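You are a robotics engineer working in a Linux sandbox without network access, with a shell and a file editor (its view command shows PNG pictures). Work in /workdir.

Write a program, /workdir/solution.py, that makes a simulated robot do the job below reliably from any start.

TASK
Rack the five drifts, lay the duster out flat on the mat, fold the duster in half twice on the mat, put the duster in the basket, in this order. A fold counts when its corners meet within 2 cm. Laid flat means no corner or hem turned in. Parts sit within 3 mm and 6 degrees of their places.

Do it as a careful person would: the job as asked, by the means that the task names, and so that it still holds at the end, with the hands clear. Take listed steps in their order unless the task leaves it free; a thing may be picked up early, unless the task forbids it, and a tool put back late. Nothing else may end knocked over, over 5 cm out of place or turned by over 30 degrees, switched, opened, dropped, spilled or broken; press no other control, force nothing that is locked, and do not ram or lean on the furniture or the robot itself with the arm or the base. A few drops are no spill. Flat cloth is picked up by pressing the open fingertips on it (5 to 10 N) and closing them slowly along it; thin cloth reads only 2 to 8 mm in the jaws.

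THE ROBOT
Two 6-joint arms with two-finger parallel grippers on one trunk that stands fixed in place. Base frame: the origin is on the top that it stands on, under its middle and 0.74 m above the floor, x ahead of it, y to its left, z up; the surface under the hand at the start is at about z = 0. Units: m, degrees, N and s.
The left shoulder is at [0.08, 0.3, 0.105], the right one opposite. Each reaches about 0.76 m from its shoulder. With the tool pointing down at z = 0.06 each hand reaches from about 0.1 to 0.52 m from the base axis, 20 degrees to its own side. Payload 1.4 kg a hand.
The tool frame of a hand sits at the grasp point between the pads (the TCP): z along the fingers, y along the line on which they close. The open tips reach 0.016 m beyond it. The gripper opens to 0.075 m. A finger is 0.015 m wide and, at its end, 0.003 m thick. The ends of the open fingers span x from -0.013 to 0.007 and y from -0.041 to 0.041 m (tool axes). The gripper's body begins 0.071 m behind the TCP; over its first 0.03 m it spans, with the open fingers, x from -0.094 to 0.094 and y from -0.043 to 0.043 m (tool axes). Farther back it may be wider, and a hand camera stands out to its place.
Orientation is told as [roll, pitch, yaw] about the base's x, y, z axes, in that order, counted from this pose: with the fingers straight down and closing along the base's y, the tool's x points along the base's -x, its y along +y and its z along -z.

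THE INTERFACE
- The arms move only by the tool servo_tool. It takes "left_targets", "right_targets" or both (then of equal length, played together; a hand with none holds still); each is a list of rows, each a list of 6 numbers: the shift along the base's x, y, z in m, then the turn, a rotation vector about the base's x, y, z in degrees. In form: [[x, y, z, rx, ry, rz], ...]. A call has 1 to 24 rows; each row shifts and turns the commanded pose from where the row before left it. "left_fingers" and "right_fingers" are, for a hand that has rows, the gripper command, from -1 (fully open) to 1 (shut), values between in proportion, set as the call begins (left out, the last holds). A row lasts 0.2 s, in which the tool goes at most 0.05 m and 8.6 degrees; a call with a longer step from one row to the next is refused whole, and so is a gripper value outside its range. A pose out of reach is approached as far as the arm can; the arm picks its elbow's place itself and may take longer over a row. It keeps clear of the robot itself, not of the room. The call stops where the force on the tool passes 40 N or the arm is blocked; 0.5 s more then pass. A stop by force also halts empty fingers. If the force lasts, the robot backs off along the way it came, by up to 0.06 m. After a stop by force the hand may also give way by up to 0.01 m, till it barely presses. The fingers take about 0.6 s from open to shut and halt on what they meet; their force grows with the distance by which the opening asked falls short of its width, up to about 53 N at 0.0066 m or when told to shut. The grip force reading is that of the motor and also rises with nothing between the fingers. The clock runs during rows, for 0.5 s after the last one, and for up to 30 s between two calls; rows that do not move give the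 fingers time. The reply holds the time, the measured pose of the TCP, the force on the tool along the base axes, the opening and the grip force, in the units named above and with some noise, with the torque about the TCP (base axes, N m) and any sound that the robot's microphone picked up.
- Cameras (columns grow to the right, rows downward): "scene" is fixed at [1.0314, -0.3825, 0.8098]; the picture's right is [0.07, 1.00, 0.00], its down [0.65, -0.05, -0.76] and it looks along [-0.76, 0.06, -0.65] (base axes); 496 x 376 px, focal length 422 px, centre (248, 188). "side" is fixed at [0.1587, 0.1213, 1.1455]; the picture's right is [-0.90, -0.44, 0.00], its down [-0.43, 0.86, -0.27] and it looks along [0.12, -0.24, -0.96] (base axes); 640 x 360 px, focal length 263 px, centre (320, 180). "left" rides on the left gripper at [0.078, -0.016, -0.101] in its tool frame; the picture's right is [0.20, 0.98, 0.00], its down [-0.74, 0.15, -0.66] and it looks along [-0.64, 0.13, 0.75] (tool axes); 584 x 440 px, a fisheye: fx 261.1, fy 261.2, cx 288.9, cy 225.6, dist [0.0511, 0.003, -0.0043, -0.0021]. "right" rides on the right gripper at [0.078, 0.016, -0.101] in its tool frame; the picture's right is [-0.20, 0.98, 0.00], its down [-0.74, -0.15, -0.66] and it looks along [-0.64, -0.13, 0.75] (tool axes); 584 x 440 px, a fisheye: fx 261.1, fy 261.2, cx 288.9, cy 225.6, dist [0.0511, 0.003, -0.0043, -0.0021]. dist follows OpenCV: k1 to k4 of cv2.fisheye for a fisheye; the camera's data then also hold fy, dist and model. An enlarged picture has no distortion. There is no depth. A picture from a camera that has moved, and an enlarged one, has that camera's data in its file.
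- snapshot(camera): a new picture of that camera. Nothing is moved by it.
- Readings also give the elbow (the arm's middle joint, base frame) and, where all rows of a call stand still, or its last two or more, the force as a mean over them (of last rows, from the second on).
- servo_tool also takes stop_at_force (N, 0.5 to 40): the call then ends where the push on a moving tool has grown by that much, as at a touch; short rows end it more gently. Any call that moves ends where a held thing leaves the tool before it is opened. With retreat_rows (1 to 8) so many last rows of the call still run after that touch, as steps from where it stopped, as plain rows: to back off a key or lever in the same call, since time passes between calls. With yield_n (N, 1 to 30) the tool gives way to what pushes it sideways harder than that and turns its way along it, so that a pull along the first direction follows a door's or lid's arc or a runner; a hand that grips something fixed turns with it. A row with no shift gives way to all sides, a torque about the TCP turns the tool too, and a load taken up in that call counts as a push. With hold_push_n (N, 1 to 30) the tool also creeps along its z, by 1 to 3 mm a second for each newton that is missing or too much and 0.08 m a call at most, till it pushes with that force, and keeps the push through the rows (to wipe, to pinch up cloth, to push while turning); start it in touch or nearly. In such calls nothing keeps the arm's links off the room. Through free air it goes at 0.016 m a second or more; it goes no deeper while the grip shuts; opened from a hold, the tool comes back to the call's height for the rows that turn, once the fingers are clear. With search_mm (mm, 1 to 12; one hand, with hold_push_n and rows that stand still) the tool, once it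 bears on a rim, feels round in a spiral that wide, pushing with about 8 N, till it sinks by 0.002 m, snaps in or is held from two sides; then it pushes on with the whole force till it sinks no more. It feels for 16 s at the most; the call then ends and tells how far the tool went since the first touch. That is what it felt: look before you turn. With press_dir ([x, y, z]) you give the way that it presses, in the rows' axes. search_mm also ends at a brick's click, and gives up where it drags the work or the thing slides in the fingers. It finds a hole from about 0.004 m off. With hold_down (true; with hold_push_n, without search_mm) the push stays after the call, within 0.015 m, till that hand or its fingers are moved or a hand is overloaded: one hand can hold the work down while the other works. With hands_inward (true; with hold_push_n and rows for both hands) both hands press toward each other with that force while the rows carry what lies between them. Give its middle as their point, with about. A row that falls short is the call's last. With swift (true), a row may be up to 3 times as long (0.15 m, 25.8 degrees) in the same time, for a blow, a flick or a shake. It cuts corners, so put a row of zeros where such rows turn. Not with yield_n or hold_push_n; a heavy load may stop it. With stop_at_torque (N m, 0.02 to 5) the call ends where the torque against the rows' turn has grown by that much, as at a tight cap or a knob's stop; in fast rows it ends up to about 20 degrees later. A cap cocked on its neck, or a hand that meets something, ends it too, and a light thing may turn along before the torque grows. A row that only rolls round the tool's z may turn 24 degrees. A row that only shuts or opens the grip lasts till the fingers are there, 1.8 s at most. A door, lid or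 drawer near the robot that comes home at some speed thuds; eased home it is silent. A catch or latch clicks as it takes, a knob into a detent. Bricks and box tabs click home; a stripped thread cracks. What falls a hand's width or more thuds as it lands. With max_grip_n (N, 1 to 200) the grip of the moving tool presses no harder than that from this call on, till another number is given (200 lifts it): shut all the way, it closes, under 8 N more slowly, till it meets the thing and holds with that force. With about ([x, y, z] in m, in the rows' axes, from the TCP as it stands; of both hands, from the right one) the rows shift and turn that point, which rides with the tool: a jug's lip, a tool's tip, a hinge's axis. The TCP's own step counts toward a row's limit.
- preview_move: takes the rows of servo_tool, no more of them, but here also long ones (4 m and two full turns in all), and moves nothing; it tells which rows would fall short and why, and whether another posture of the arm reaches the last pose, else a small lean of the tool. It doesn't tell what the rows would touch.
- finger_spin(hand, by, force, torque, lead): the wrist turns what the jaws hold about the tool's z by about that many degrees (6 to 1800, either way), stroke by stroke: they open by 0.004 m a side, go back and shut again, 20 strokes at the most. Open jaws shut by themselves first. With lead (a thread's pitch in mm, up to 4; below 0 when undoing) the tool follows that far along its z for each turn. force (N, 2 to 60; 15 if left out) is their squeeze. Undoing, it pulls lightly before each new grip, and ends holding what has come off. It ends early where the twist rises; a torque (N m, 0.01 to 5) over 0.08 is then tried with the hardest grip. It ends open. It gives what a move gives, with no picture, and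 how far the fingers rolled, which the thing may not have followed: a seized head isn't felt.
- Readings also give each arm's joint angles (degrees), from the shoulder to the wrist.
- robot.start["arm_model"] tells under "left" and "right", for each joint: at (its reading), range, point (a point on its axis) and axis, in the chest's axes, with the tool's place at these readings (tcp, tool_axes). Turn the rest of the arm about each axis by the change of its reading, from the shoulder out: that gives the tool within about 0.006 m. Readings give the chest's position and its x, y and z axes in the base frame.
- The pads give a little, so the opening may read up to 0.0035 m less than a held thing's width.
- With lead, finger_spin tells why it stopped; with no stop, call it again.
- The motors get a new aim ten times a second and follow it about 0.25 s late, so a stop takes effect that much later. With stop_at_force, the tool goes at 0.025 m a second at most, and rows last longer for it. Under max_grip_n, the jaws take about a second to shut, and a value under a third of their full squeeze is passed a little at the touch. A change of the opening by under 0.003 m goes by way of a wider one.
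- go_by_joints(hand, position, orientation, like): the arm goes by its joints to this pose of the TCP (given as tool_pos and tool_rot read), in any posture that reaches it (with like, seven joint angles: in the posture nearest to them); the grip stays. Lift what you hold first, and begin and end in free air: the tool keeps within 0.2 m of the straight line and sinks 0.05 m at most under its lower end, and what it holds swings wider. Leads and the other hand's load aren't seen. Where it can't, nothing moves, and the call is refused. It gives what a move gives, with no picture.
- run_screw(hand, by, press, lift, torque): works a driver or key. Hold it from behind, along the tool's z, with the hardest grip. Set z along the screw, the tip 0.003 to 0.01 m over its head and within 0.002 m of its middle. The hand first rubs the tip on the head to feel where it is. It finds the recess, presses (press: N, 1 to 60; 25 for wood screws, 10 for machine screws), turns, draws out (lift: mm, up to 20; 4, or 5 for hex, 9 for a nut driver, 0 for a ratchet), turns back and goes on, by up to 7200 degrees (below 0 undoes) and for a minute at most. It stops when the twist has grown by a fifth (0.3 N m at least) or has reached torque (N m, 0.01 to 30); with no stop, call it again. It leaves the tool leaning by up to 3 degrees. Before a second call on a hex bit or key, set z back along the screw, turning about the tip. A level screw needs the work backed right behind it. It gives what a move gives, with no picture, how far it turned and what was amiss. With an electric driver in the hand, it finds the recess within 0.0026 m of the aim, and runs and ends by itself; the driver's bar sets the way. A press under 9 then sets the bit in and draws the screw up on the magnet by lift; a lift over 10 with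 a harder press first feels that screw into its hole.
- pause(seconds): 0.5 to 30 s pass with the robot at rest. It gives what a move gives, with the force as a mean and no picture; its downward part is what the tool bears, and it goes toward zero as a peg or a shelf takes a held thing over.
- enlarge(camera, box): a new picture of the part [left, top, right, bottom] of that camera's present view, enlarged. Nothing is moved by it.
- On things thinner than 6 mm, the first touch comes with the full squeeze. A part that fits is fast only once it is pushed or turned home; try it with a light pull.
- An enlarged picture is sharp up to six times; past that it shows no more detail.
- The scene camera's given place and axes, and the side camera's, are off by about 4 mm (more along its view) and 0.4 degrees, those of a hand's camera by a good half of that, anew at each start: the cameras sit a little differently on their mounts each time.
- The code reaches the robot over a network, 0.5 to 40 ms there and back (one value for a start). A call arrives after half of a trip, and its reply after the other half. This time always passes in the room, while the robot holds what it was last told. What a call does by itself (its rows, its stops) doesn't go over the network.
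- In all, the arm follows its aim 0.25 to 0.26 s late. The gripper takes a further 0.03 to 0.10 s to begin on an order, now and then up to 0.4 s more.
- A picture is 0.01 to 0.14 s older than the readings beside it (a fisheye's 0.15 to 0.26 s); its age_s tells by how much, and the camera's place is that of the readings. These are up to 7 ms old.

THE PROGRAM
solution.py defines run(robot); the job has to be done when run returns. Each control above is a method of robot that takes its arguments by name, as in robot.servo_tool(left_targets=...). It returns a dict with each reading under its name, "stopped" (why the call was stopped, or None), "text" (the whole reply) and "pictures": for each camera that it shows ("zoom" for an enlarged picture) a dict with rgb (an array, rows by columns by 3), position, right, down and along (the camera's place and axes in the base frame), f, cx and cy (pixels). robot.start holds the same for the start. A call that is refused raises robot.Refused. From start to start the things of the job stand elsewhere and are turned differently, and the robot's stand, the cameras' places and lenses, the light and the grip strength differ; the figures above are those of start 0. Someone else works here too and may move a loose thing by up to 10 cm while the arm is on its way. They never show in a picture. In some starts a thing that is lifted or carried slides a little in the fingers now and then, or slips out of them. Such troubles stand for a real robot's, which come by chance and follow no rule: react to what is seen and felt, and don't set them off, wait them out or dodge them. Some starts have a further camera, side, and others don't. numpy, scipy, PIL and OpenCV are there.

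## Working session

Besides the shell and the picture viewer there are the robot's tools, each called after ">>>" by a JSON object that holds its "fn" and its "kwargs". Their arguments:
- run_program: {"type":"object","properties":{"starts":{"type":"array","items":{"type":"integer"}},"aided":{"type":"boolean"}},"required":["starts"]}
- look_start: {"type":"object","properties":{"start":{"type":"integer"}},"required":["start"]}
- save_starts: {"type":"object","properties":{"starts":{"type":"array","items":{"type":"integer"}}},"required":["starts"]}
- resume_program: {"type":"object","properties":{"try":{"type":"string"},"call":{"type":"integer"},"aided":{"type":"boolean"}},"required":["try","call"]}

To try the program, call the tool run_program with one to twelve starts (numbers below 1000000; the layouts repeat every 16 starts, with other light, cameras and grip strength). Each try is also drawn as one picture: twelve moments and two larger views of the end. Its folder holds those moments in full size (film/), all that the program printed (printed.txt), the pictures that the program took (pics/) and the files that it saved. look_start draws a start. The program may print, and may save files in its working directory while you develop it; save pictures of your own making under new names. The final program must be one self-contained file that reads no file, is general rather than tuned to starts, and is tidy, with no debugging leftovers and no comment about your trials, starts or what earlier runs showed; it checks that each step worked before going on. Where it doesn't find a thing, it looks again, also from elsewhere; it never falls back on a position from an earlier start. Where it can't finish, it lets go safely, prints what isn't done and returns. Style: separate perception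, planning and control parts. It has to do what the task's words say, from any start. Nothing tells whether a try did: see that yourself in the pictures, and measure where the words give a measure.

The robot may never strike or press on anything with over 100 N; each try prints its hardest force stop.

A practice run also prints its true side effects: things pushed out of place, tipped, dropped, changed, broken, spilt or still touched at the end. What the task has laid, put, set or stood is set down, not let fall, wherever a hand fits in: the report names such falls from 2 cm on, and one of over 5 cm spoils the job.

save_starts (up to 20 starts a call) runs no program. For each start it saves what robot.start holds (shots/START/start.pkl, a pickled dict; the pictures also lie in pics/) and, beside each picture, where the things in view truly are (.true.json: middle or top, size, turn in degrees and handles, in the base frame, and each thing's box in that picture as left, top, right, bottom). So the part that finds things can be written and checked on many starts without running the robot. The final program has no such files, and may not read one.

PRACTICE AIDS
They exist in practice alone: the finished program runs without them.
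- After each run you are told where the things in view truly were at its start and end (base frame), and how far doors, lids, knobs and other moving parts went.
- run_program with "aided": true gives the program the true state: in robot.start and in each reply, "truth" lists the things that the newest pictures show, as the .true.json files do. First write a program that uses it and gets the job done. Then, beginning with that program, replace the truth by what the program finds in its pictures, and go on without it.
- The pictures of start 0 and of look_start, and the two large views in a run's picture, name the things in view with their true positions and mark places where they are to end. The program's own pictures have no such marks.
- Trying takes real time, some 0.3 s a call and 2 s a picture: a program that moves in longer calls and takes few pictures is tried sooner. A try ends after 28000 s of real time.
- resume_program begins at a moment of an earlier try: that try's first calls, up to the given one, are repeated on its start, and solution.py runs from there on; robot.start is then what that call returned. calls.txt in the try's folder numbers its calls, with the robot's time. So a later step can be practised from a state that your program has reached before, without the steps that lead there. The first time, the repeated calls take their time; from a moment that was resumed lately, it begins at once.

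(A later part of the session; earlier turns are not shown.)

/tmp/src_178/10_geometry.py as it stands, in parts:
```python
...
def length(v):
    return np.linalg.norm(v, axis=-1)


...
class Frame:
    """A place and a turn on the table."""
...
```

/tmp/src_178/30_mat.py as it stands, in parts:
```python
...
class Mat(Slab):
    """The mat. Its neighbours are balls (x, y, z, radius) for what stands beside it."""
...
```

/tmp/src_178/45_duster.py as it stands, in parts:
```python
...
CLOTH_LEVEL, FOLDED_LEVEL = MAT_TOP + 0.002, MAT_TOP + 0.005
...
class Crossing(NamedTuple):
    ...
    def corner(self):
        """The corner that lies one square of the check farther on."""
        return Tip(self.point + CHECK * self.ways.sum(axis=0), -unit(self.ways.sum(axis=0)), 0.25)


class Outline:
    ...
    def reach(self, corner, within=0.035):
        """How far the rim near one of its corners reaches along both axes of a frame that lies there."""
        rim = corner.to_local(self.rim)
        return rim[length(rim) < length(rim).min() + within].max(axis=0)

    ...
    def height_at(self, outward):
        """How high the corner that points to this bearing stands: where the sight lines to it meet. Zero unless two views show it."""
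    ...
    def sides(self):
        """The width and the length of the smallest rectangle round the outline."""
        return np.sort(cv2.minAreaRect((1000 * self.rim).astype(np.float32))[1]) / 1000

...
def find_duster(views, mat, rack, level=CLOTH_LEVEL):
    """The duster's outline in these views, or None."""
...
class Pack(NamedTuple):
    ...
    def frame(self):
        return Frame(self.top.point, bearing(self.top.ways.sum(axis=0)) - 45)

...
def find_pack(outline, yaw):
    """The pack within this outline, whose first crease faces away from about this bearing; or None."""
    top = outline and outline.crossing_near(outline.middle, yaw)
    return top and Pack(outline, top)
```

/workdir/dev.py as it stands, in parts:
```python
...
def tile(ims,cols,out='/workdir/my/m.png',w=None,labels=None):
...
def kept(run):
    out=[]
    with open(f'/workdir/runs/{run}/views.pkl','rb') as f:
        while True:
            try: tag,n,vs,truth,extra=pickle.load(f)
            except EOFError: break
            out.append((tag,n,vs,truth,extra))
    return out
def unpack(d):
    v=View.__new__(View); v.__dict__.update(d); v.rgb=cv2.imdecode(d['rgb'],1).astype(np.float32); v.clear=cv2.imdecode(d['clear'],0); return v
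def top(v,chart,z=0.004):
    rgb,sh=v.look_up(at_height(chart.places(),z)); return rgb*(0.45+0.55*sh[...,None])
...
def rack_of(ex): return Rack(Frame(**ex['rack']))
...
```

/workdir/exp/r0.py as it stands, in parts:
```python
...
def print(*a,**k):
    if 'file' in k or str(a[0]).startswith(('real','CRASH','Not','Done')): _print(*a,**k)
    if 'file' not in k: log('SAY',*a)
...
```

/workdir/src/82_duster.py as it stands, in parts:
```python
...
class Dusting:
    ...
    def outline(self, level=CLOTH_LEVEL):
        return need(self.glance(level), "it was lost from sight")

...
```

```bash
cd /workdir; cat > /tmp/b.py <<'E'
from dev import *
for run in sorted(glob.glob('runs/17[678]_*')+glob.glob('runs/162_*')):
    for tag,n,vs,tr,ex in kept(run[5:]):
        if tag=='over_left':
            mat=Mat(Frame(**ex['mat'])); V=[unpack(v) for v in vs]; c=np.array(tr['duster']['own_corners'])
            p=find_pack(find_duster(V[:1],mat,rack_of(ex),FOLDED_LEVEL),ex['yaw']); g=p.gap; hs=[]
            for W in (V,[V[0],V[-1]]):
                p.outline.views=W; hs.append(round(1000*p.outline.height_at(p.frame.yaw+45)))
            print(run[5:],n,len(V),'gap',round(1000*min(g,1)),'h',hs,'z',sorted((1000*c[:,2]).astype(int).tolist()),'true',round(1000*length(c[:,None]-c).max()),round(1000*length((c[:,None]-c)[...,:2]).max()),'sides',(1000*p.outline.sides()).round(),'sb',round(1000*p.setback),'topcorner',(1000*p.outline.reach(Frame(p.top.corner.point,p.frame.yaw))).round(),flush=True)
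E
timeout 40 python3 - < /tmp/b.py > /tmp/b.txt 2>&1 &
python3 - <<'E'
from dev import *
ims=[];lab=[]
for s in (229,234,236,237,238):
    F=sorted(glob.glob(f'runs/179_start{s}/pics/*.png'),key=lambda f:int(f.split('/')[-1].split('_')[0]))
    Z=[f for f in F[-4:] if 'zoom' in f]; print(s,len(F),[f.split('/')[-1] for f in F[-8:]])
    Z=[f for f in F[-14:] if 'zoom' in f][-6:]
    for f in Z: ims.append(cv2.imread(f)[:,:,::-1]); lab.append(f'{s} '+f.split('/')[-1])
if ims: tile(ims,6,w=320,labels=lab)
E
wait; cat /tmp/b.txt
```

```text
229 431 ['1081_zoom.png', '1091_zoom.png', '1092_zoom.png', '1093_left.png', '1094_zoom.png', '1096_right.png', '1097_zoom.png', '1098_zoom.png']
234 241 ['613_left.png', '619_zoom.png', '620_zoom.png', '621_left.png', '622_zoom.png', '624_right.png', '625_zoom.png', '626_zoom.png']
236 295 ['701_zoom.png', '712_zoom.png', '713_zoom.png', '714_left.png', '715_zoom.png', '717_right.png', '718_zoom.png', '719_zoom.png']
237 330 ['840_zoom.png', '853_zoom.png', '854_zoom.png', '855_left.png', '856_zoom.png', '858_right.png', '859_zoom.png', '860_zoom.png']
238 262 ['643_zoom.png', '654_zoom.png', '655_zoom.png', '656_left.png', '657_zoom.png', '659_right.png', '660_zoom.png', '661_zoom.png']
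162_start195 536 3 gap 30 h [9, 9] z [6, 7, 8, 11] true 28 28 sides [164. 176.] sb 0 topcorner [ 1. 26.]
162_start195 552 3 gap 26 h [7, 7] z [6, 7, 9, 10] true 24 24 sides [164. 172.] sb 1 topcorner [ 1. 24.]
162_start195 569 3 gap 27 h [6, 6] z [5, 6, 9, 10] true 27 27 sides [165. 171.] sb 0 topcorner [ 0. 22.]
162_start195 586 3 gap 28 h [0, 0] z [6, 7, 9, 18] true 26 24 sides [166. 169.] sb 0 topcorner [ 2. 18.]
162_start201 472 3 gap 20 h [2, 2] z [5, 5, 5, 6] true 20 20 sides [164. 173.] sb -2 topcorner [ 0. 20.]
162_start201 489 3 gap 19 h [3, 3] z [5, 5, 5, 8] true 19 19 sides [165. 171.] sb 2 topcorner [-1. 19.]
162_start201 506 3 gap 18 h [3, 3] z [5, 5, 5, 7] true 20 20 sides [166. 172.] sb 3 topcorner [-0. 19.]
162_start201 523 3 gap 21 h [3, 3] z [5, 5, 5, 11] true 19 18 sides [166. 171.] sb 2 topcorner [-1. 19.]
162_start202 547 3 gap 27 h [0, -12] z [5, 5, 7, 9] true 26 26 sides [165. 173.] sb -9 topcorner [10. 14.]
162_start202 565 3 gap 25 h [-4, -4] z [5, 5, 7, 9] true 24 24 sides [166. 172.] sb -7 topcorner [ 8. 14.]
162_start202 583 3 gap 25 h [-8, -8] z [5, 5, 7, 9] true 24 24 sides [167. 172.] sb -5 topcorner [ 7. 12.]
162_start202 601 3 gap 25 h [5, 5] z [5, 5, 7, 9] true 23 23 sides [167. 172.] sb -5 topcorner [ 7. 13.]
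176_start194 91 3 gap 30 h [-1, -1] z [5, 5, 6, 12] true 38 37 sides [162. 173.] sb -26 topcorner [27. 12.]
176_start194 108 3 gap 28 h [-2, -1] z [5, 5, 6, 12] true 28 28 sides [164. 168.] sb -16 topcorner [14. 13.]
176_start194 125 3 gap 30 h [6, 6] z [5, 5, 6, 12] true 28 28 sides [161. 170.] sb -18 topcorner [15. 13.]
177_start207 463 3 gap 21 h [9, 7] z [6, 9, 9, 10] true 20 19 sides [160. 161.] sb 0 topcorner [ 2. 14.]
177_start207 481 3 gap 13 h [11, 9] z [11, 11, 12, 12] true 12 12 sides [160. 162.] sb 0 topcorner [-1.  7.]
177_start210 680 3 gap 17 h [11, 11] z [5, 8, 10, 20] true 24 20 sides [156. 165.] sb -10 topcorner [ 2. 19.]
177_start210 696 3 gap 23 h [13, 12] z [5, 10, 12, 21] true 24 19 sides [162. 164.] sb -2 topcorner [ 5. 15.]
177_start210 714 3 gap 24 h [17, 17] z [5, 7, 10, 23] true 26 23 sides [164. 169.] sb 3 topcorner [ 6. 16.]
178_start217 294 3 gap 30 h [5, 6] z [5, 7, 8, 9] true 27 27 sides [165. 170.] sb -5 topcorner [ 1. 25.]
178_start217 311 3 gap 19 h [0, 0] z [7, 8, 9, 18] true 21 19 sides [164. 165.] sb -7 topcorner [-0. 18.]
178_start217 328 3 gap 22 h [0, 0] z [13, 14, 15, 21] true 19 18 sides [165. 167.] sb -6 topcorner [-0. 21.]
178_start217 345 3 gap 19 h [0, 0] z [12, 14, 24, 26] true 19 18 sides [165. 168.] sb -2 topcorner [ 3. 18.]
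178_start223 375 3 gap 41 h [3, 4] z [5, 5, 9, 10] true 47 47 sides [156. 173.] sb -16 topcorner [ 3. 22.]
178_start223 393 3 gap 30 h [4, 4] z [5, 5, 7, 8] true 33 33 sides [158. 167.] sb -16 topcorner [ 1. 14.]
178_start223 413 3 gap 27 h [6, 6] z [5, 7, 8, 8] true 29 29 sides [160. 165.] sb -13 topcorner [-1.  9.]
178_start223 431 3 gap 22 h [6, 6] z [5, 7, 7, 8] true 24 24 sides [160. 166.] sb -11 topcorner [-1.  6.]
178_start224 480 3 gap 25 h [24, 20] z [5, 6, 7, 19] true 27 24 sides [157. 167.] sb -12 topcorner [ 0. 23.]
178_start224 497 3 gap 26 h [27, 18] z [5, 9, 10, 21] true 28 23 sides [161. 167.] sb -12 topcorner [-1. 21.]
178_start224 514 3 gap 19 h [33, 20] z [7, 12, 13, 15] true 28 26 sides [163. 169.] sb -1 topcorner [-1. 20.]
178_start224 532 3 gap 27 h [32, 22] z [6, 8, 9, 15] true 27 25 sides [161. 167.] sb -1 topcorner [-3. 20.]
178_start225 375 3 gap 12 h [8, 6] z [5, 6, 9, 12] true 13 13 sides [160. 163.] sb 1 topcorner [-1. 11.]
178_start226 353 3 gap 13 h [5, 5] z [5, 15, 15, 23] true 27 21 sides [158. 160.] sb -24 topcorner [12.  9.]
178_start227 256 3 gap 15 h [5, 5] z [5, 11, 13, 19] true 19 14 sides [159. 162.] sb -5 topcorner [4. 8.]
178_start227 273 3 gap 13 h [7, 6] z [5, 11, 13, 14] true 12 10 sides [160. 161.] sb -4 topcorner [2. 1.]
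```

View /workdir/my/m.png

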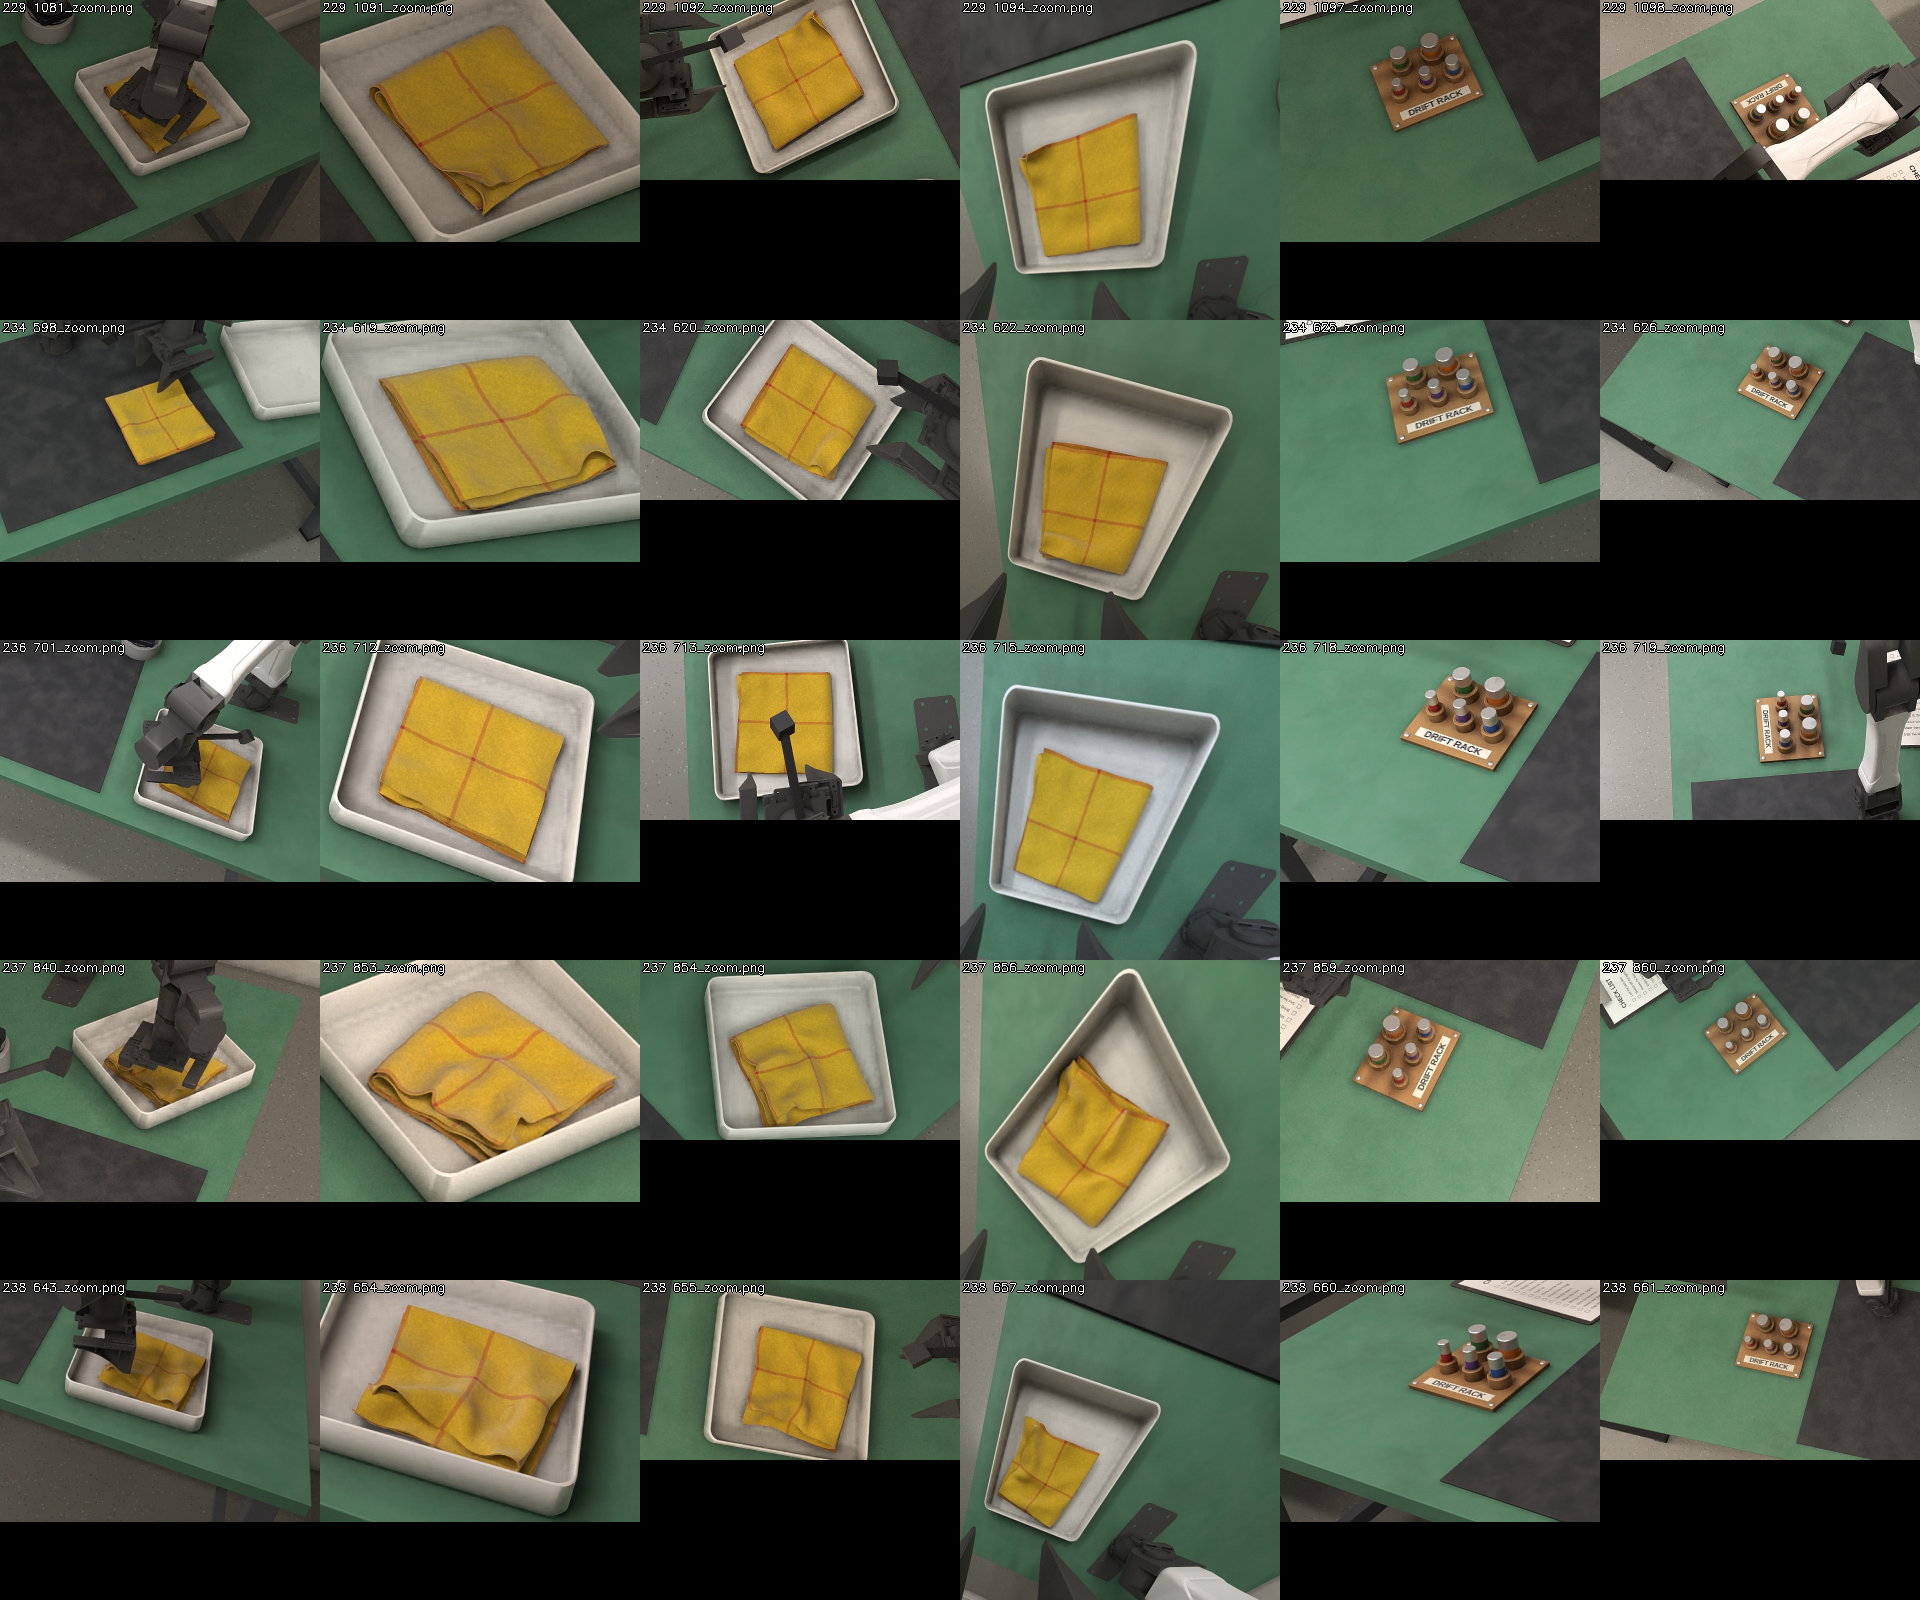

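View /workdir/runs/179_start236/film.png

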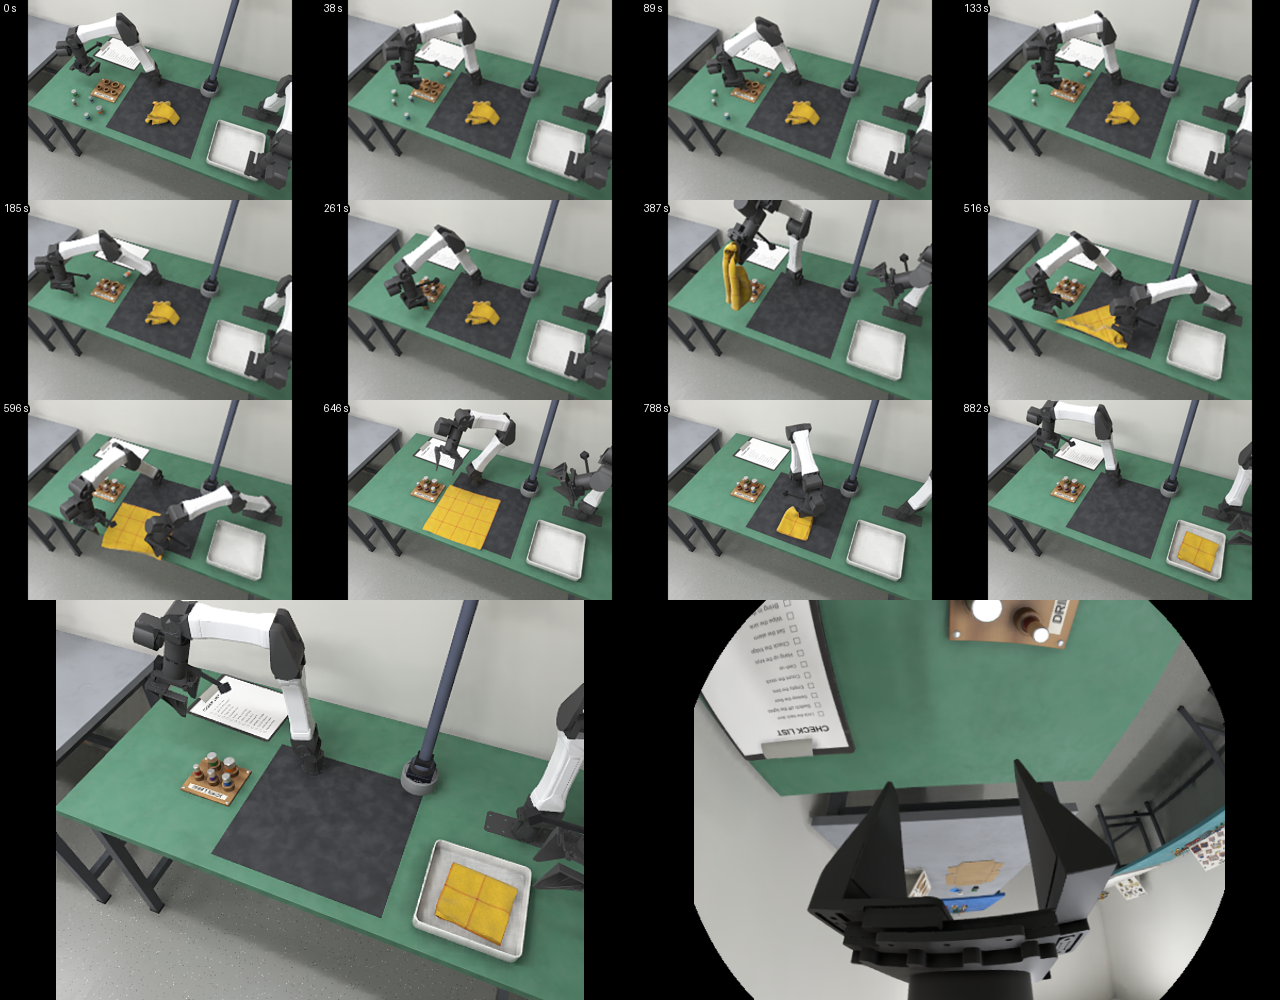

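```bash
cd /workdir; cmp solution.py /tmp/solution_179.py && echo same; grep -n "PATIENCE\|GRACE\|NUDGES" src/*.py; wc -l solution.py
```

```text
same
src/82_duster.py:16:NUDGES = {RIGHT: ((0.014, 2.2), (0.017, 1.2), (WIDEST_GAP[RIGHT], 0.3)),
src/82_duster.py:22:PATIENCE, GRACE = 1500, 250
src/82_duster.py:50:        need(condition or self.rig.clock > PATIENCE, flaw)
src/82_duster.py:259:            if self.rig.clock > PATIENCE + GRACE:
src/82_duster.py:319:        for most, lean in NUDGES[hand]:
2444 solution.py
```

```bash
cd /workdir; ls src; cat src/82_duster.py | sed -n 1,420p
```

```text
10_geometry.py
20_views.py
30_mat.py
40_drifts.py
45_duster.py
60_paths.py
62_drift_plans.py
64_cloth_plans.py
70_control.py
80_racking.py
82_duster.py
90_run.py


# ======================================================================================
# The job: the duster
# ======================================================================================

PINCH_PUSH = {"hold_push_n": 8, "press_dir": [0, 0, -1]}
PAT_PUSH = {"hold_push_n": 6, "press_dir": [0, 0, -1]}
NUDGE_PUSH = {"hold_push_n": 5, "press_dir": [0, 0, -1]}
STROKE_STOOP = {RIGHT: 1.0, LEFT: 2.4}
SCOOP_WINDUP, NUDGE_WINDUP, NUDGE_FOLLOW = 0.013, {RIGHT: 0.009, LEFT: 0.003}, {RIGHT: 0.28, LEFT: 0.19}
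SCOOP_STEPS = 0.058, 0.048, 0.039, 0.029
FOUR_LAYERS, FOUR_LAYERS_DOUBLED = (0.0025, 0.0054), (0.0061, 0.009)
WIDEST_GAP = {RIGHT: 0.0195, LEFT: 0.0165}
# For each nudge in turn: the gap between the corners that calls for it, and the hand's lean.
NUDGES = {RIGHT: ((0.014, 2.2), (0.017, 1.2), (WIDEST_GAP[RIGHT], 0.3)),
          LEFT: ((0.015, 2.2), (WIDEST_GAP[LEFT], 1.4), (WIDEST_GAP[LEFT], 0.7), (WIDEST_GAP[LEFT], 1.4))}
CARRY = 0.14
TUCK_HEIGHT = 0.017
MOST_ATTEMPTS, MOST_MOVES = 40, 80
# For this many seconds a flawed pack is folded anew; the last attempt may take that much longer to lie flat.
PATIENCE, GRACE = 1500, 250


class Dusting:
    """Lays the duster flat on the mat, folds it twice and puts it in the basket."""

    def __init__(self, rig, mat, rack):
        self.rig, self.mat, self.rack = rig, mat, rack
        mat.neighbours = racked_heads(rack)
        self.random = np.random.default_rng(0)
        self.views, self.basket, self.doubted = [], None, np.full(2, np.inf)
        self.holding, self.history, self.flaws = set(), ["start"], []

    def run(self):
        for _ in range(MOST_ATTEMPTS):
            self.flaws = []
            try:
                self.stow(self.take_up(self.fold_again(self.fold(self.flatten()))))
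            except (Mishap, ValueError) as mishap:
                self.recover_from(mishap)
                continue
            if self.flaws:
                raise GiveUp(f"the duster is in the basket, but {self.flaws[-1]}")
            return
        raise GiveUp("the duster would not stay folded")

    def insist(self, condition, flaw):
        """Has the duster folded anew unless the condition holds; once patience is spent, the flaw is only noted."""
        need(condition or self.rig.clock > PATIENCE, flaw)
        if not condition:
            self.flaws.append(flaw)

    def recover_from(self, mishap):
        print(f"The duster: {mishap}.")
        self.free_hands()

    # ---------------------------------------------------------------- looking

    def glance(self, level=CLOTH_LEVEL, reach=0.25):
        """The duster's outline as the cameras show it from where they are, or None."""
        middle = at_height(self.mat.frame.centre + [0.04, reach - 0.25], 0.0)
        self.views = [self.rig.look_closer(camera, middle, reach) for camera in self.rig.fixed]
        self.views += [self.rig.look(hand) for hand in HANDS if self.rig.pose(hand).at(TIP)[2] > 0.06]
        return find_duster(self.views, self.mat, self.rack, level)

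    def outline(self, level=CLOTH_LEVEL):
        return need(self.glance(level), "it was lost from sight")

    def survey(self, level=CLOTH_LEVEL):
        """Finds the basket and the duster's outline, with both hands out of the way."""
        rig = self.rig
        for left, right, reach in ((lookout(LEFT, self.mat), lookout(RIGHT, self.mat), 0.25),
                                   (overlooking(LEFT, 20), overlooking(RIGHT, 35), 0.42),
                                   (lookout(LEFT, self.mat), overlooking(RIGHT, -30), 0.42)):
            rig.withdraw({LEFT: left, RIGHT: right})
            outline = self.glance(level, reach)
            self.basket = find_basket(self.views + list(map(rig.look, rig.fixed)), self.mat)
            if self.basket and outline and outline.tips and (reach > 0.25 or self.mat.beyond(outline.middle) < 0):
                return outline
        raise GiveUp("the duster was not found" if self.basket else "the basket was not found")

    def inspect(self, hand, frame):
        """The pack that lies about at this frame, as the hand's camera shows it from above."""
        rig, aside = self.rig, overlooking(LEFT, 45) if hand == RIGHT else lookout(RIGHT, self.mat)
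        rig.withdraw({hand: inspecting(hand, frame.centre, aside), OTHER[hand]: aside})
        self.views = [rig.look_closer(camera, at_height(frame.centre, 0.0), 0.14) for camera in (*rig.fixed, hand)]
        return need(find_pack(find_duster(self.views[-1:], self.mat, self.rack, FOLDED_LEVEL), frame.yaw), "it does not lie folded")

    def check_unmoved(self, outline):
        """Makes sure that the duster is still within this outline; a doubt that a second look has cleared is not raised again."""
        view = self.rig.look_closer(next(iter(self.rig.fixed)), at_height(outline.middle, 0.0), 0.28)
        if length(outline.middle - self.doubted) > 0.005 and has_moved(self.views[0], view, self.mat):
            self.doubted = outline.middle
            raise Mishap("it is not where it was")

    # ---------------------------------------------------------------- handling

    def holds(self, hand):
        return 0.0004 < self.rig.opening(hand) < 0.02

    def hover_over(self, poses, opening):
        need(self.rig.travel({hand: within_reach(hand, pose.moved(0.045 * UP)) for hand, pose in poses.items()}, opening), "the way was blocked")
        for hand in poses:
            self.rig.look(hand)

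    def touch_down(self, poses, opening=None):
        self.rig.line(shifted(poses, 0.015 * UP), opening=opening)
        self.rig.settle(shifted(poses, 0.013 * UP), within=0.003, tries=2)
        need(self.rig.line(shifted(poses, -0.004 * UP), speed=CREEP, free=False), "the hand did not get down to it")

    def shut_on_cloth(self, hands):
        """Presses the open fingertips down and shuts them along the cloth."""
        self.rig.hold(hands, rows=5, **PINCH_PUSH)
        self.rig.hold(hands, rows=6, opening=0.0, **PINCH_PUSH)
        self.holding.update(hands)
        self.lift(hands, 0.025, opening=0.0)

    def lift(self, hands, height, opening=None):
        goals = {hand: self.rig.pose(hand).moved(height * UP) for hand in hands}
        self.rig.line(goals, opening=opening)
        self.rig.settle(goals, within=0.012, tries=2)

    def centre_on_line(self, poses):
        """Sets the open fingertips down anew until a line of the check runs midway between them."""
        rig = self.rig
        for _ in range(4):
            offsets = {hand: line_offset(rig.look_closer(hand, rig.pose(hand).at(TIP), 0.05), rig.pose(hand), rig.opening(hand))
                       for hand in poses}
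            poses = {hand: pose.moved(offsets[hand] * pose.axes[:, 1]) for hand, pose in poses.items() if abs(offsets[hand]) > 0.002}
            if not poses:
                return
            self.touch_down(poses)

    def pinch(self, grips, outline, on_line=False):
        """Takes hold of the cloth; a hand that misses tries once more, a little farther in."""
        self.hover_over({hand: grip.pose for hand, grip in grips.items()}, JAW_SPAN)
        self.check_unmoved(outline)
        for deeper in (0.0, 0.007):
            poses = {hand: grip.pose.moved(at_height(deeper * grip.tip.inward, 0.0)) for hand, grip in grips.items()}
            self.touch_down(poses, {hand: grips[hand].opening + deeper for hand in poses})
            if on_line:
                self.centre_on_line(poses)
            self.shut_on_cloth(poses)
            grips = {hand: grip for hand, grip in grips.items() if not self.holds(hand)}
            if not grips:
                return
        raise Mishap("the fingers missed it")

    def carry(self, *stretches):
        for stations in stretches:
            need(self.rig.line(*stations, speed=CARRY, opening=0.0), "the move was cut short")
            need(all(map(self.holds, self.holding)), "it slipped out of the fingers")

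    def release(self, hands, opening=0.05):
        """Opens the fingers just above the cloth and draws them back."""
        rig = self.rig
        poses = {hand: rig.pose(hand) for hand in hands}
        rig.hold(poses, rows=2, opening={hand: min(opening, 0.016 / (abs(pose.axes[2, 1]) + 1e-3)) for hand, pose in poses.items()})
        back = {hand: pose.moved(0.01 * UP - 0.025 * pose.axes[:, 2]) for hand, pose in poses.items()}
        rig.line(back, shifted(back, 0.03 * UP), speed=2 * CREEP)
        self.holding -= set(poses)

    def free_hands(self):
        """Lowers whatever the hands still hold onto the mat and opens them."""
        rig = self.rig
        self.holding = set(filter(self.holds, self.holding))
        tips = {hand: rig.pose(hand).at(TIP) for hand in self.holding}
        if not tips:
            return
        middle = np.mean(list(tips.values()), axis=0)
        if middle[2] > 0.07 or middle[0] > self.mat.table_rim - 0.05:
            for hand in set(HANDS) - self.holding:
                rig.travel({hand: lookout(hand, self.mat)}, opening=JAW_SPAN)
            above = shifted({hand: rig.pose(hand) for hand in tips}, max(0.12 - middle[2], 0.0) * UP)
            rig.line(above, shifted(above, at_height(flat_place(self.mat) + [-0.01, 0.05] - middle[:2], 0.15 * (middle[2] < 0.12))))
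        for z, speed in ((0.05, SLOW), (0.025, CREEP)):
            rig.line({hand: set_lower(hand, rig.pose(hand), z) for hand in tips}, speed=speed)
        self.release(tips)

    def touch(self, spots):
        poses = pressing({hand: at_height(spot, CLOTH_LEVEL) for hand, spot in spots.items()}, self.rig.poses())
        self.hover_over(poses, 0.01)
        self.touch_down(poses)

    def pat(self, hand, spot):
        """Flattens what a pinch has raised."""
        self.touch({hand: spot})
        self.rig.hold([hand], rows=6, **PAT_PUSH)
        self.lift([hand], 0.05)

    def bear_down(self, paths):
        """Leads the hands along their paths, a little below the height at which their fingertips have come to rest."""
        levels = {hand: self.rig.pose(hand).at(TIP)[2] for hand in paths}
        paths = {hand: [stooping(hand, pose.moved((levels[hand] - pose.at(TIP)[2]) * UP), STROKE_STOOP[hand]) for pose in path]
                 for hand, path in paths.items()}
        need(self.rig.move(paths, 2 * CREEP, free=False, onward=True), "the stroke was cut short")
        return {hand: path[-1] for hand, path in paths.items()}

    def stroke(self, starts, ends):
        """Presses shut fingertips on the cloth and draws it along the mat, each hand from its start to its end.

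        The soft wrists lag behind; they catch up as the fingers are slowly taken off.
        """
        rig = self.rig
        self.touch(starts)
        goals = pressing({hand: rig.pose(hand).at(TIP) + at_height(ends[hand] - starts[hand], 0.0) for hand in starts}, rig.poses())
        paths = steered({hand: [rig.pose(hand)] * 2 + straight(hand, rig.pose(hand), goal, count=9) for hand, goal in goals.items()}, rig.poses())
        for first, last in ((0, 1), (1, 4), (4, 7), (7, 10)):
            told = self.bear_down({hand: path[first:last + 1] for hand, path in paths.items()})
        rig.move({hand: [pose, stooping(hand, pose.moved(0.005 * UP), -2 * STROKE_STOOP[hand])] for hand, pose in told.items()},
                 CREEP / 5, free=False, onward=True)
        self.lift(starts, 0.05)

    def nudge(self, hand, pack, lean):
        """Draws the pack's top layer over lower ones that stick out: one finger stays put and pins them, the other closes in."""
        rig, (pose, shift) = self.rig, nudging(hand, pack, lean)
        self.hover_over({hand: pose}, JAW_SPAN)
        self.check_unmoved(pack.outline)
        self.touch_down({hand: pose}, NUDGE_OPENING)
        rig.hold([hand], rows=5, **NUDGE_PUSH)
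        rig.hold([hand], rows=2, shift=NUDGE_WINDUP[hand] * unit(shift), **NUDGE_PUSH)
        for share in (0.5, 1.0):
            rig.hold([hand], rows=2, opening=NUDGE_OPENING - share * length(shift), shift=NUDGE_FOLLOW[hand] * shift, **NUDGE_PUSH)
        self.lift([hand], 0.05)

    def scoop(self, pack):
        """Takes all the layers at the first crease: one finger stays put and pins them, the other turns them up against it."""
        rig, pose = self.rig, scooping(pack)
        inward = -unit(pose.axes[:2, 1])
        self.hover_over({RIGHT: pose}, JAW_SPAN)
        self.check_unmoved(pack.outline)
        self.touch_down({RIGHT: pose}, SCOOP_OPENING)
        pin = pose.at(TIP)[:2] @ inward + SCOOP_OPENING / 2
        rig.hold([RIGHT], rows=5, **PINCH_PUSH)
        rig.hold([RIGHT], rows=2, shift=SCOOP_WINDUP * inward, **PINCH_PUSH)
        for opening in SCOOP_STEPS:
            lag = pin - opening / 2 - rig.pose(RIGHT).at(TIP)[:2] @ inward
            rig.hold([RIGHT], opening=opening, shift=np.clip(lag, 0.003, 0.012) * inward, **PINCH_PUSH)
        self.shut_on_cloth([RIGHT])
        need(any(low < rig.opening(RIGHT) < high for low, high in (FOUR_LAYERS, FOUR_LAYERS_DOUBLED)),
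             "the fingers did not take its four layers")

    # ---------------------------------------------------------------- the steps

    def let_hang(self):
        """Lets the held hem fall open over the table's rim, provided that enough lies on the table to bear it."""
        self.release([RIGHT])
        self.rig.travel({RIGHT: lookout(RIGHT, self.mat)}, opening=JAW_SPAN)
        outline = self.glance()
        need(outline and outline.area * np.mean(outline.cells[:, 0] < self.mat.table_rim - 0.12) > 0.11, "too little of it lies on the table")
        self.release([LEFT])

    def flatten(self):
        """Moves the duster until it lies flat on the mat. Returns its outline."""
        history, passed_over = self.history, np.full(2, np.inf)
        for _ in range(MOST_MOVES):
            outline = self.survey()
            if self.rig.clock > PATIENCE + GRACE:
                break
            try:
                move = turning_over(outline, history, self.mat)
                if not move and needs_drawing_back(outline, history, self.mat):
                    history.append("back")
                    self.stroke(*drawing_back(outline, self.mat))
                    continue
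                if is_spread(outline) and lies_right_way(outline) and self.mat.beyond(outline.rim).max() <= MOST_OVERHANG:
                    return outline
                tip = tip_to_unfold(outline, history, self.mat) or tip_to_draw(outline, history, passed_over, self.mat, self.basket, self.random)
                move = move or next_laying(outline, history, self.mat) or drawing_out(tip, self.mat)
                history.append(move.kind)
                passed_over = move.grips[min(move.grips)].spot
                self.pinch(move.grips, outline)
                self.carry(*move.stretches)
                passed_over = self.rig.pose(min(move.grips)).at(TIP)[:2]
                if passed_over[0] > self.mat.table_rim:
                    self.let_hang()
                else:
                    self.release(move.grips)
            except Mishap as mishap:
                self.recover_from(mishap)
        raise GiveUp("the duster would not lie flat")

    def fold(self, flat):
        """Folds the flat duster in half; the right hand keeps its hold on the crease. Returns the left open corner."""
        move = need(first_fold(flat, self.mat), "its middle was not found")
        self.history.append(move.kind)
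        self.pinch(move.grips, flat, on_line=True)
        self.carry(*move.stretches)
        self.release([LEFT])
        self.rig.withdraw({LEFT: lookout(LEFT, self.mat)})
        outline = self.outline()
        need(layer_shift(outline) < 0.008 and outline.bluntness(outline.yaw() + 45) < 0.0088, "the first fold is not true")
        need(max(map(outline.height_at, (-45, 45))) < TUCK_HEIGHT, "a corner is tucked in")
        return open_corner(outline)

    def fold_again(self, corner):
        """Turns the right half over onto the left one, and lays it down anew until their corners meet. Returns the pack."""
        self.history.append("second fold")
        correction = np.array([-0.003, -0.008])
        for rise in (TURNING_OVER, TURNING_BACK, TURNING_BACK):
            for stations in second_fold(rise, corner, correction):
                self.carry(stations)
                self.rig.look(RIGHT)
                self.rig.settle(stations[-1], within=0.004, tries=1)
            miss = overshoot(self.outline(FOLDED_LEVEL), corner)
            if length(miss) < 0.008:
                break
            correction -= np.clip(0.65 * miss, -0.012, 0.012)
        self.release([RIGHT], 0.02)
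        self.pat(RIGHT, corner.to_base([-0.02, -0.018]))
        pack = self.square_up(RIGHT, Frame(corner.to_base([-CHECK, -CHECK]), corner.yaw))
        self.insist(pack.gap_to(corner.centre) < 0.02, "its halves do not lie on each other")
        return pack

    def square_up(self, hand, frame):
        """Evens out the layers of the pack that lies about at this frame, and makes sure that it is true. Returns it."""
        pack = self.inspect(hand, frame)
        for most, lean in NUDGES[hand]:
            if most < pack.gap < 0.045 and pack.outline.margins(pack.top).max() > 0.006:
                self.nudge(hand, pack, lean)
                pack = self.inspect(hand, pack.frame)
        self.insist(pack.gap < WIDEST_GAP[hand], "its corners do not meet")
        return pack

    def take_up(self, pack):
        """Takes hold of the pack. Returns it as it lay at that time."""
        for _ in range(3):
            try:
                self.scoop(pack)
                return pack
            except Mishap as mishap:
                self.recover_from(mishap)
            pack = self.square_up(RIGHT, Frame(self.survey(FOLDED_LEVEL).middle, pack.frame.yaw))
        raise Mishap("it could not be picked up folded")

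    def stow(self, pack):
        """Tows the pack into the basket and makes sure that it is still true."""
        rig, grip = self.rig, self.rig.pose(RIGHT)
        basket = need(find_basket(list(map(rig.look, (*rig.fixed, LEFT))), self.mat), "the basket was lost from sight")
        self.carry(stowing(grip, pack.top.corner.point, basket))
        turned = bearing(rig.pose(RIGHT).axes[:, 1]) - bearing(grip.axes[:, 1])
        self.release([RIGHT], 0.025)
        pack = self.square_up(LEFT, Frame(basket.frame.centre, pack.frame.yaw + turned))
        need(basket.beyond(pack.outline.rim).max() < 0.01, "it does not lie in the basket")
        self.insist(-0.02 < pack.setback < 0.0095, "its halves have slid apart")
```

```bash
cd /workdir; for d in $(ls -d */179_start* 2>/dev/null); do echo "== $d $(wc -l < $d/calls.txt)"; tail -1 $d/calls.txt | cut -c1-150; cat $d/printed.txt | cut -c1-140; done; cat var; cat mk; ls
```

```text
== runs/179_start229 1047
1047 1494.8 s enlarge
The duster: its corners do not meet.
The duster: its corners do not meet.
Done: the drifts are racked and the folded duster lies in the basket.
== runs/179_start230 1182
1182 1783.9 s snapshot
The blue drift: it did not get to the rack.
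The orange drift: it would not go into its tube.
The blue drift: it did not get to the rack.
The duster: too little of it lies on the table.
The duster: its corners do not meet.
The duster: the move was cut short.
The duster: too little of it lies on the table.
Not done: folding the duster and putting it in the basket (the duster would not lie flat).
== runs/179_start231 1191
1191 1764.5 s snapshot
The duster: its halves do not lie on each other.
The duster: the first fold is not true.
The duster: its corners do not meet.
Not done: folding the duster and putting it in the basket (the duster would not lie flat).
== runs/179_start232 1142
1142 1772.7 s snapshot
The duster: its corners do not meet.
The duster: the fingers missed it.
The duster: its corners do not meet.
Not done: folding the duster and putting it in the basket (the duster would not lie flat).
== runs/179_start233 1211
1211 1781.8 s snapshot
The red drift: it did not get to the rack.
The duster: its corners do not meet.
The duster: its corners do not meet.
Not done: folding the duster and putting it in the basket (the duster would not lie flat).
== runs/179_start234 582
582 831.1 s enlarge
The duster: the move was cut short.
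The duster: the first fold is not true.
Done: the drifts are racked and the folded duster lies in the basket.
== runs/179_start235 1183
1183 1765.4 s snapshot
The blue drift: it would not go into its tube.
The duster: its corners do not meet.
The duster: its corners do not meet.
The duster: its corners do not meet.
Not done: folding the duster and putting it in the basket (the duster would not lie flat).
== runs/179_start236 669
669 881.6 s enlarge
The orange drift: it did not get to the rack.
The orange drift: it is not where it was.
The orange drift: it is not where it was.
The orange drift: it is not where it was.
The orange drift: it did not get to the rack.
Done: the drifts are racked and the folded duster lies in the basket.
== runs/179_start237 810
810 1104.2 s enlarge
The duster: the fingers did not take its four layers.
The duster: its corners do not meet.
Done: the drifts are racked and the folded duster lies in the basket.
== runs/179_start238 614
614 823.9 s enlarge
The orange drift: it did not get to the rack.
The orange drift: the fingers missed it.
Done: the drifts are racked and the folded duster lies in the basket.
#!/bin/bash
# ./var file "k=v,..."  : sets VAR in exp/file and builds
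cd /workdir; sed -i "s/^VAR=dict(.*/VAR=dict($2)/" exp/$1.py; ./mk r0 g0 k0 w0 $3 $1
#!/bin/bash
# ./mk eN  -> dev build ; ./mk -> final build
cd /workdir
if [ -z "$1" ]; then cat src/*.py > solution.py; else cat src/*.py exp/devlib.py $(for a in "$@"; do echo exp/$a.py; done) > solution.py; fi
python3 lint.py
__pycache__
dev.py
drags.py
exp
fake.py
folds
lint.py
mk
mont.py
my
pics
rl
rs
runs
seq.py
shots
show
shown
solution.py
src
start0
strokes.py
sub.py
var
```

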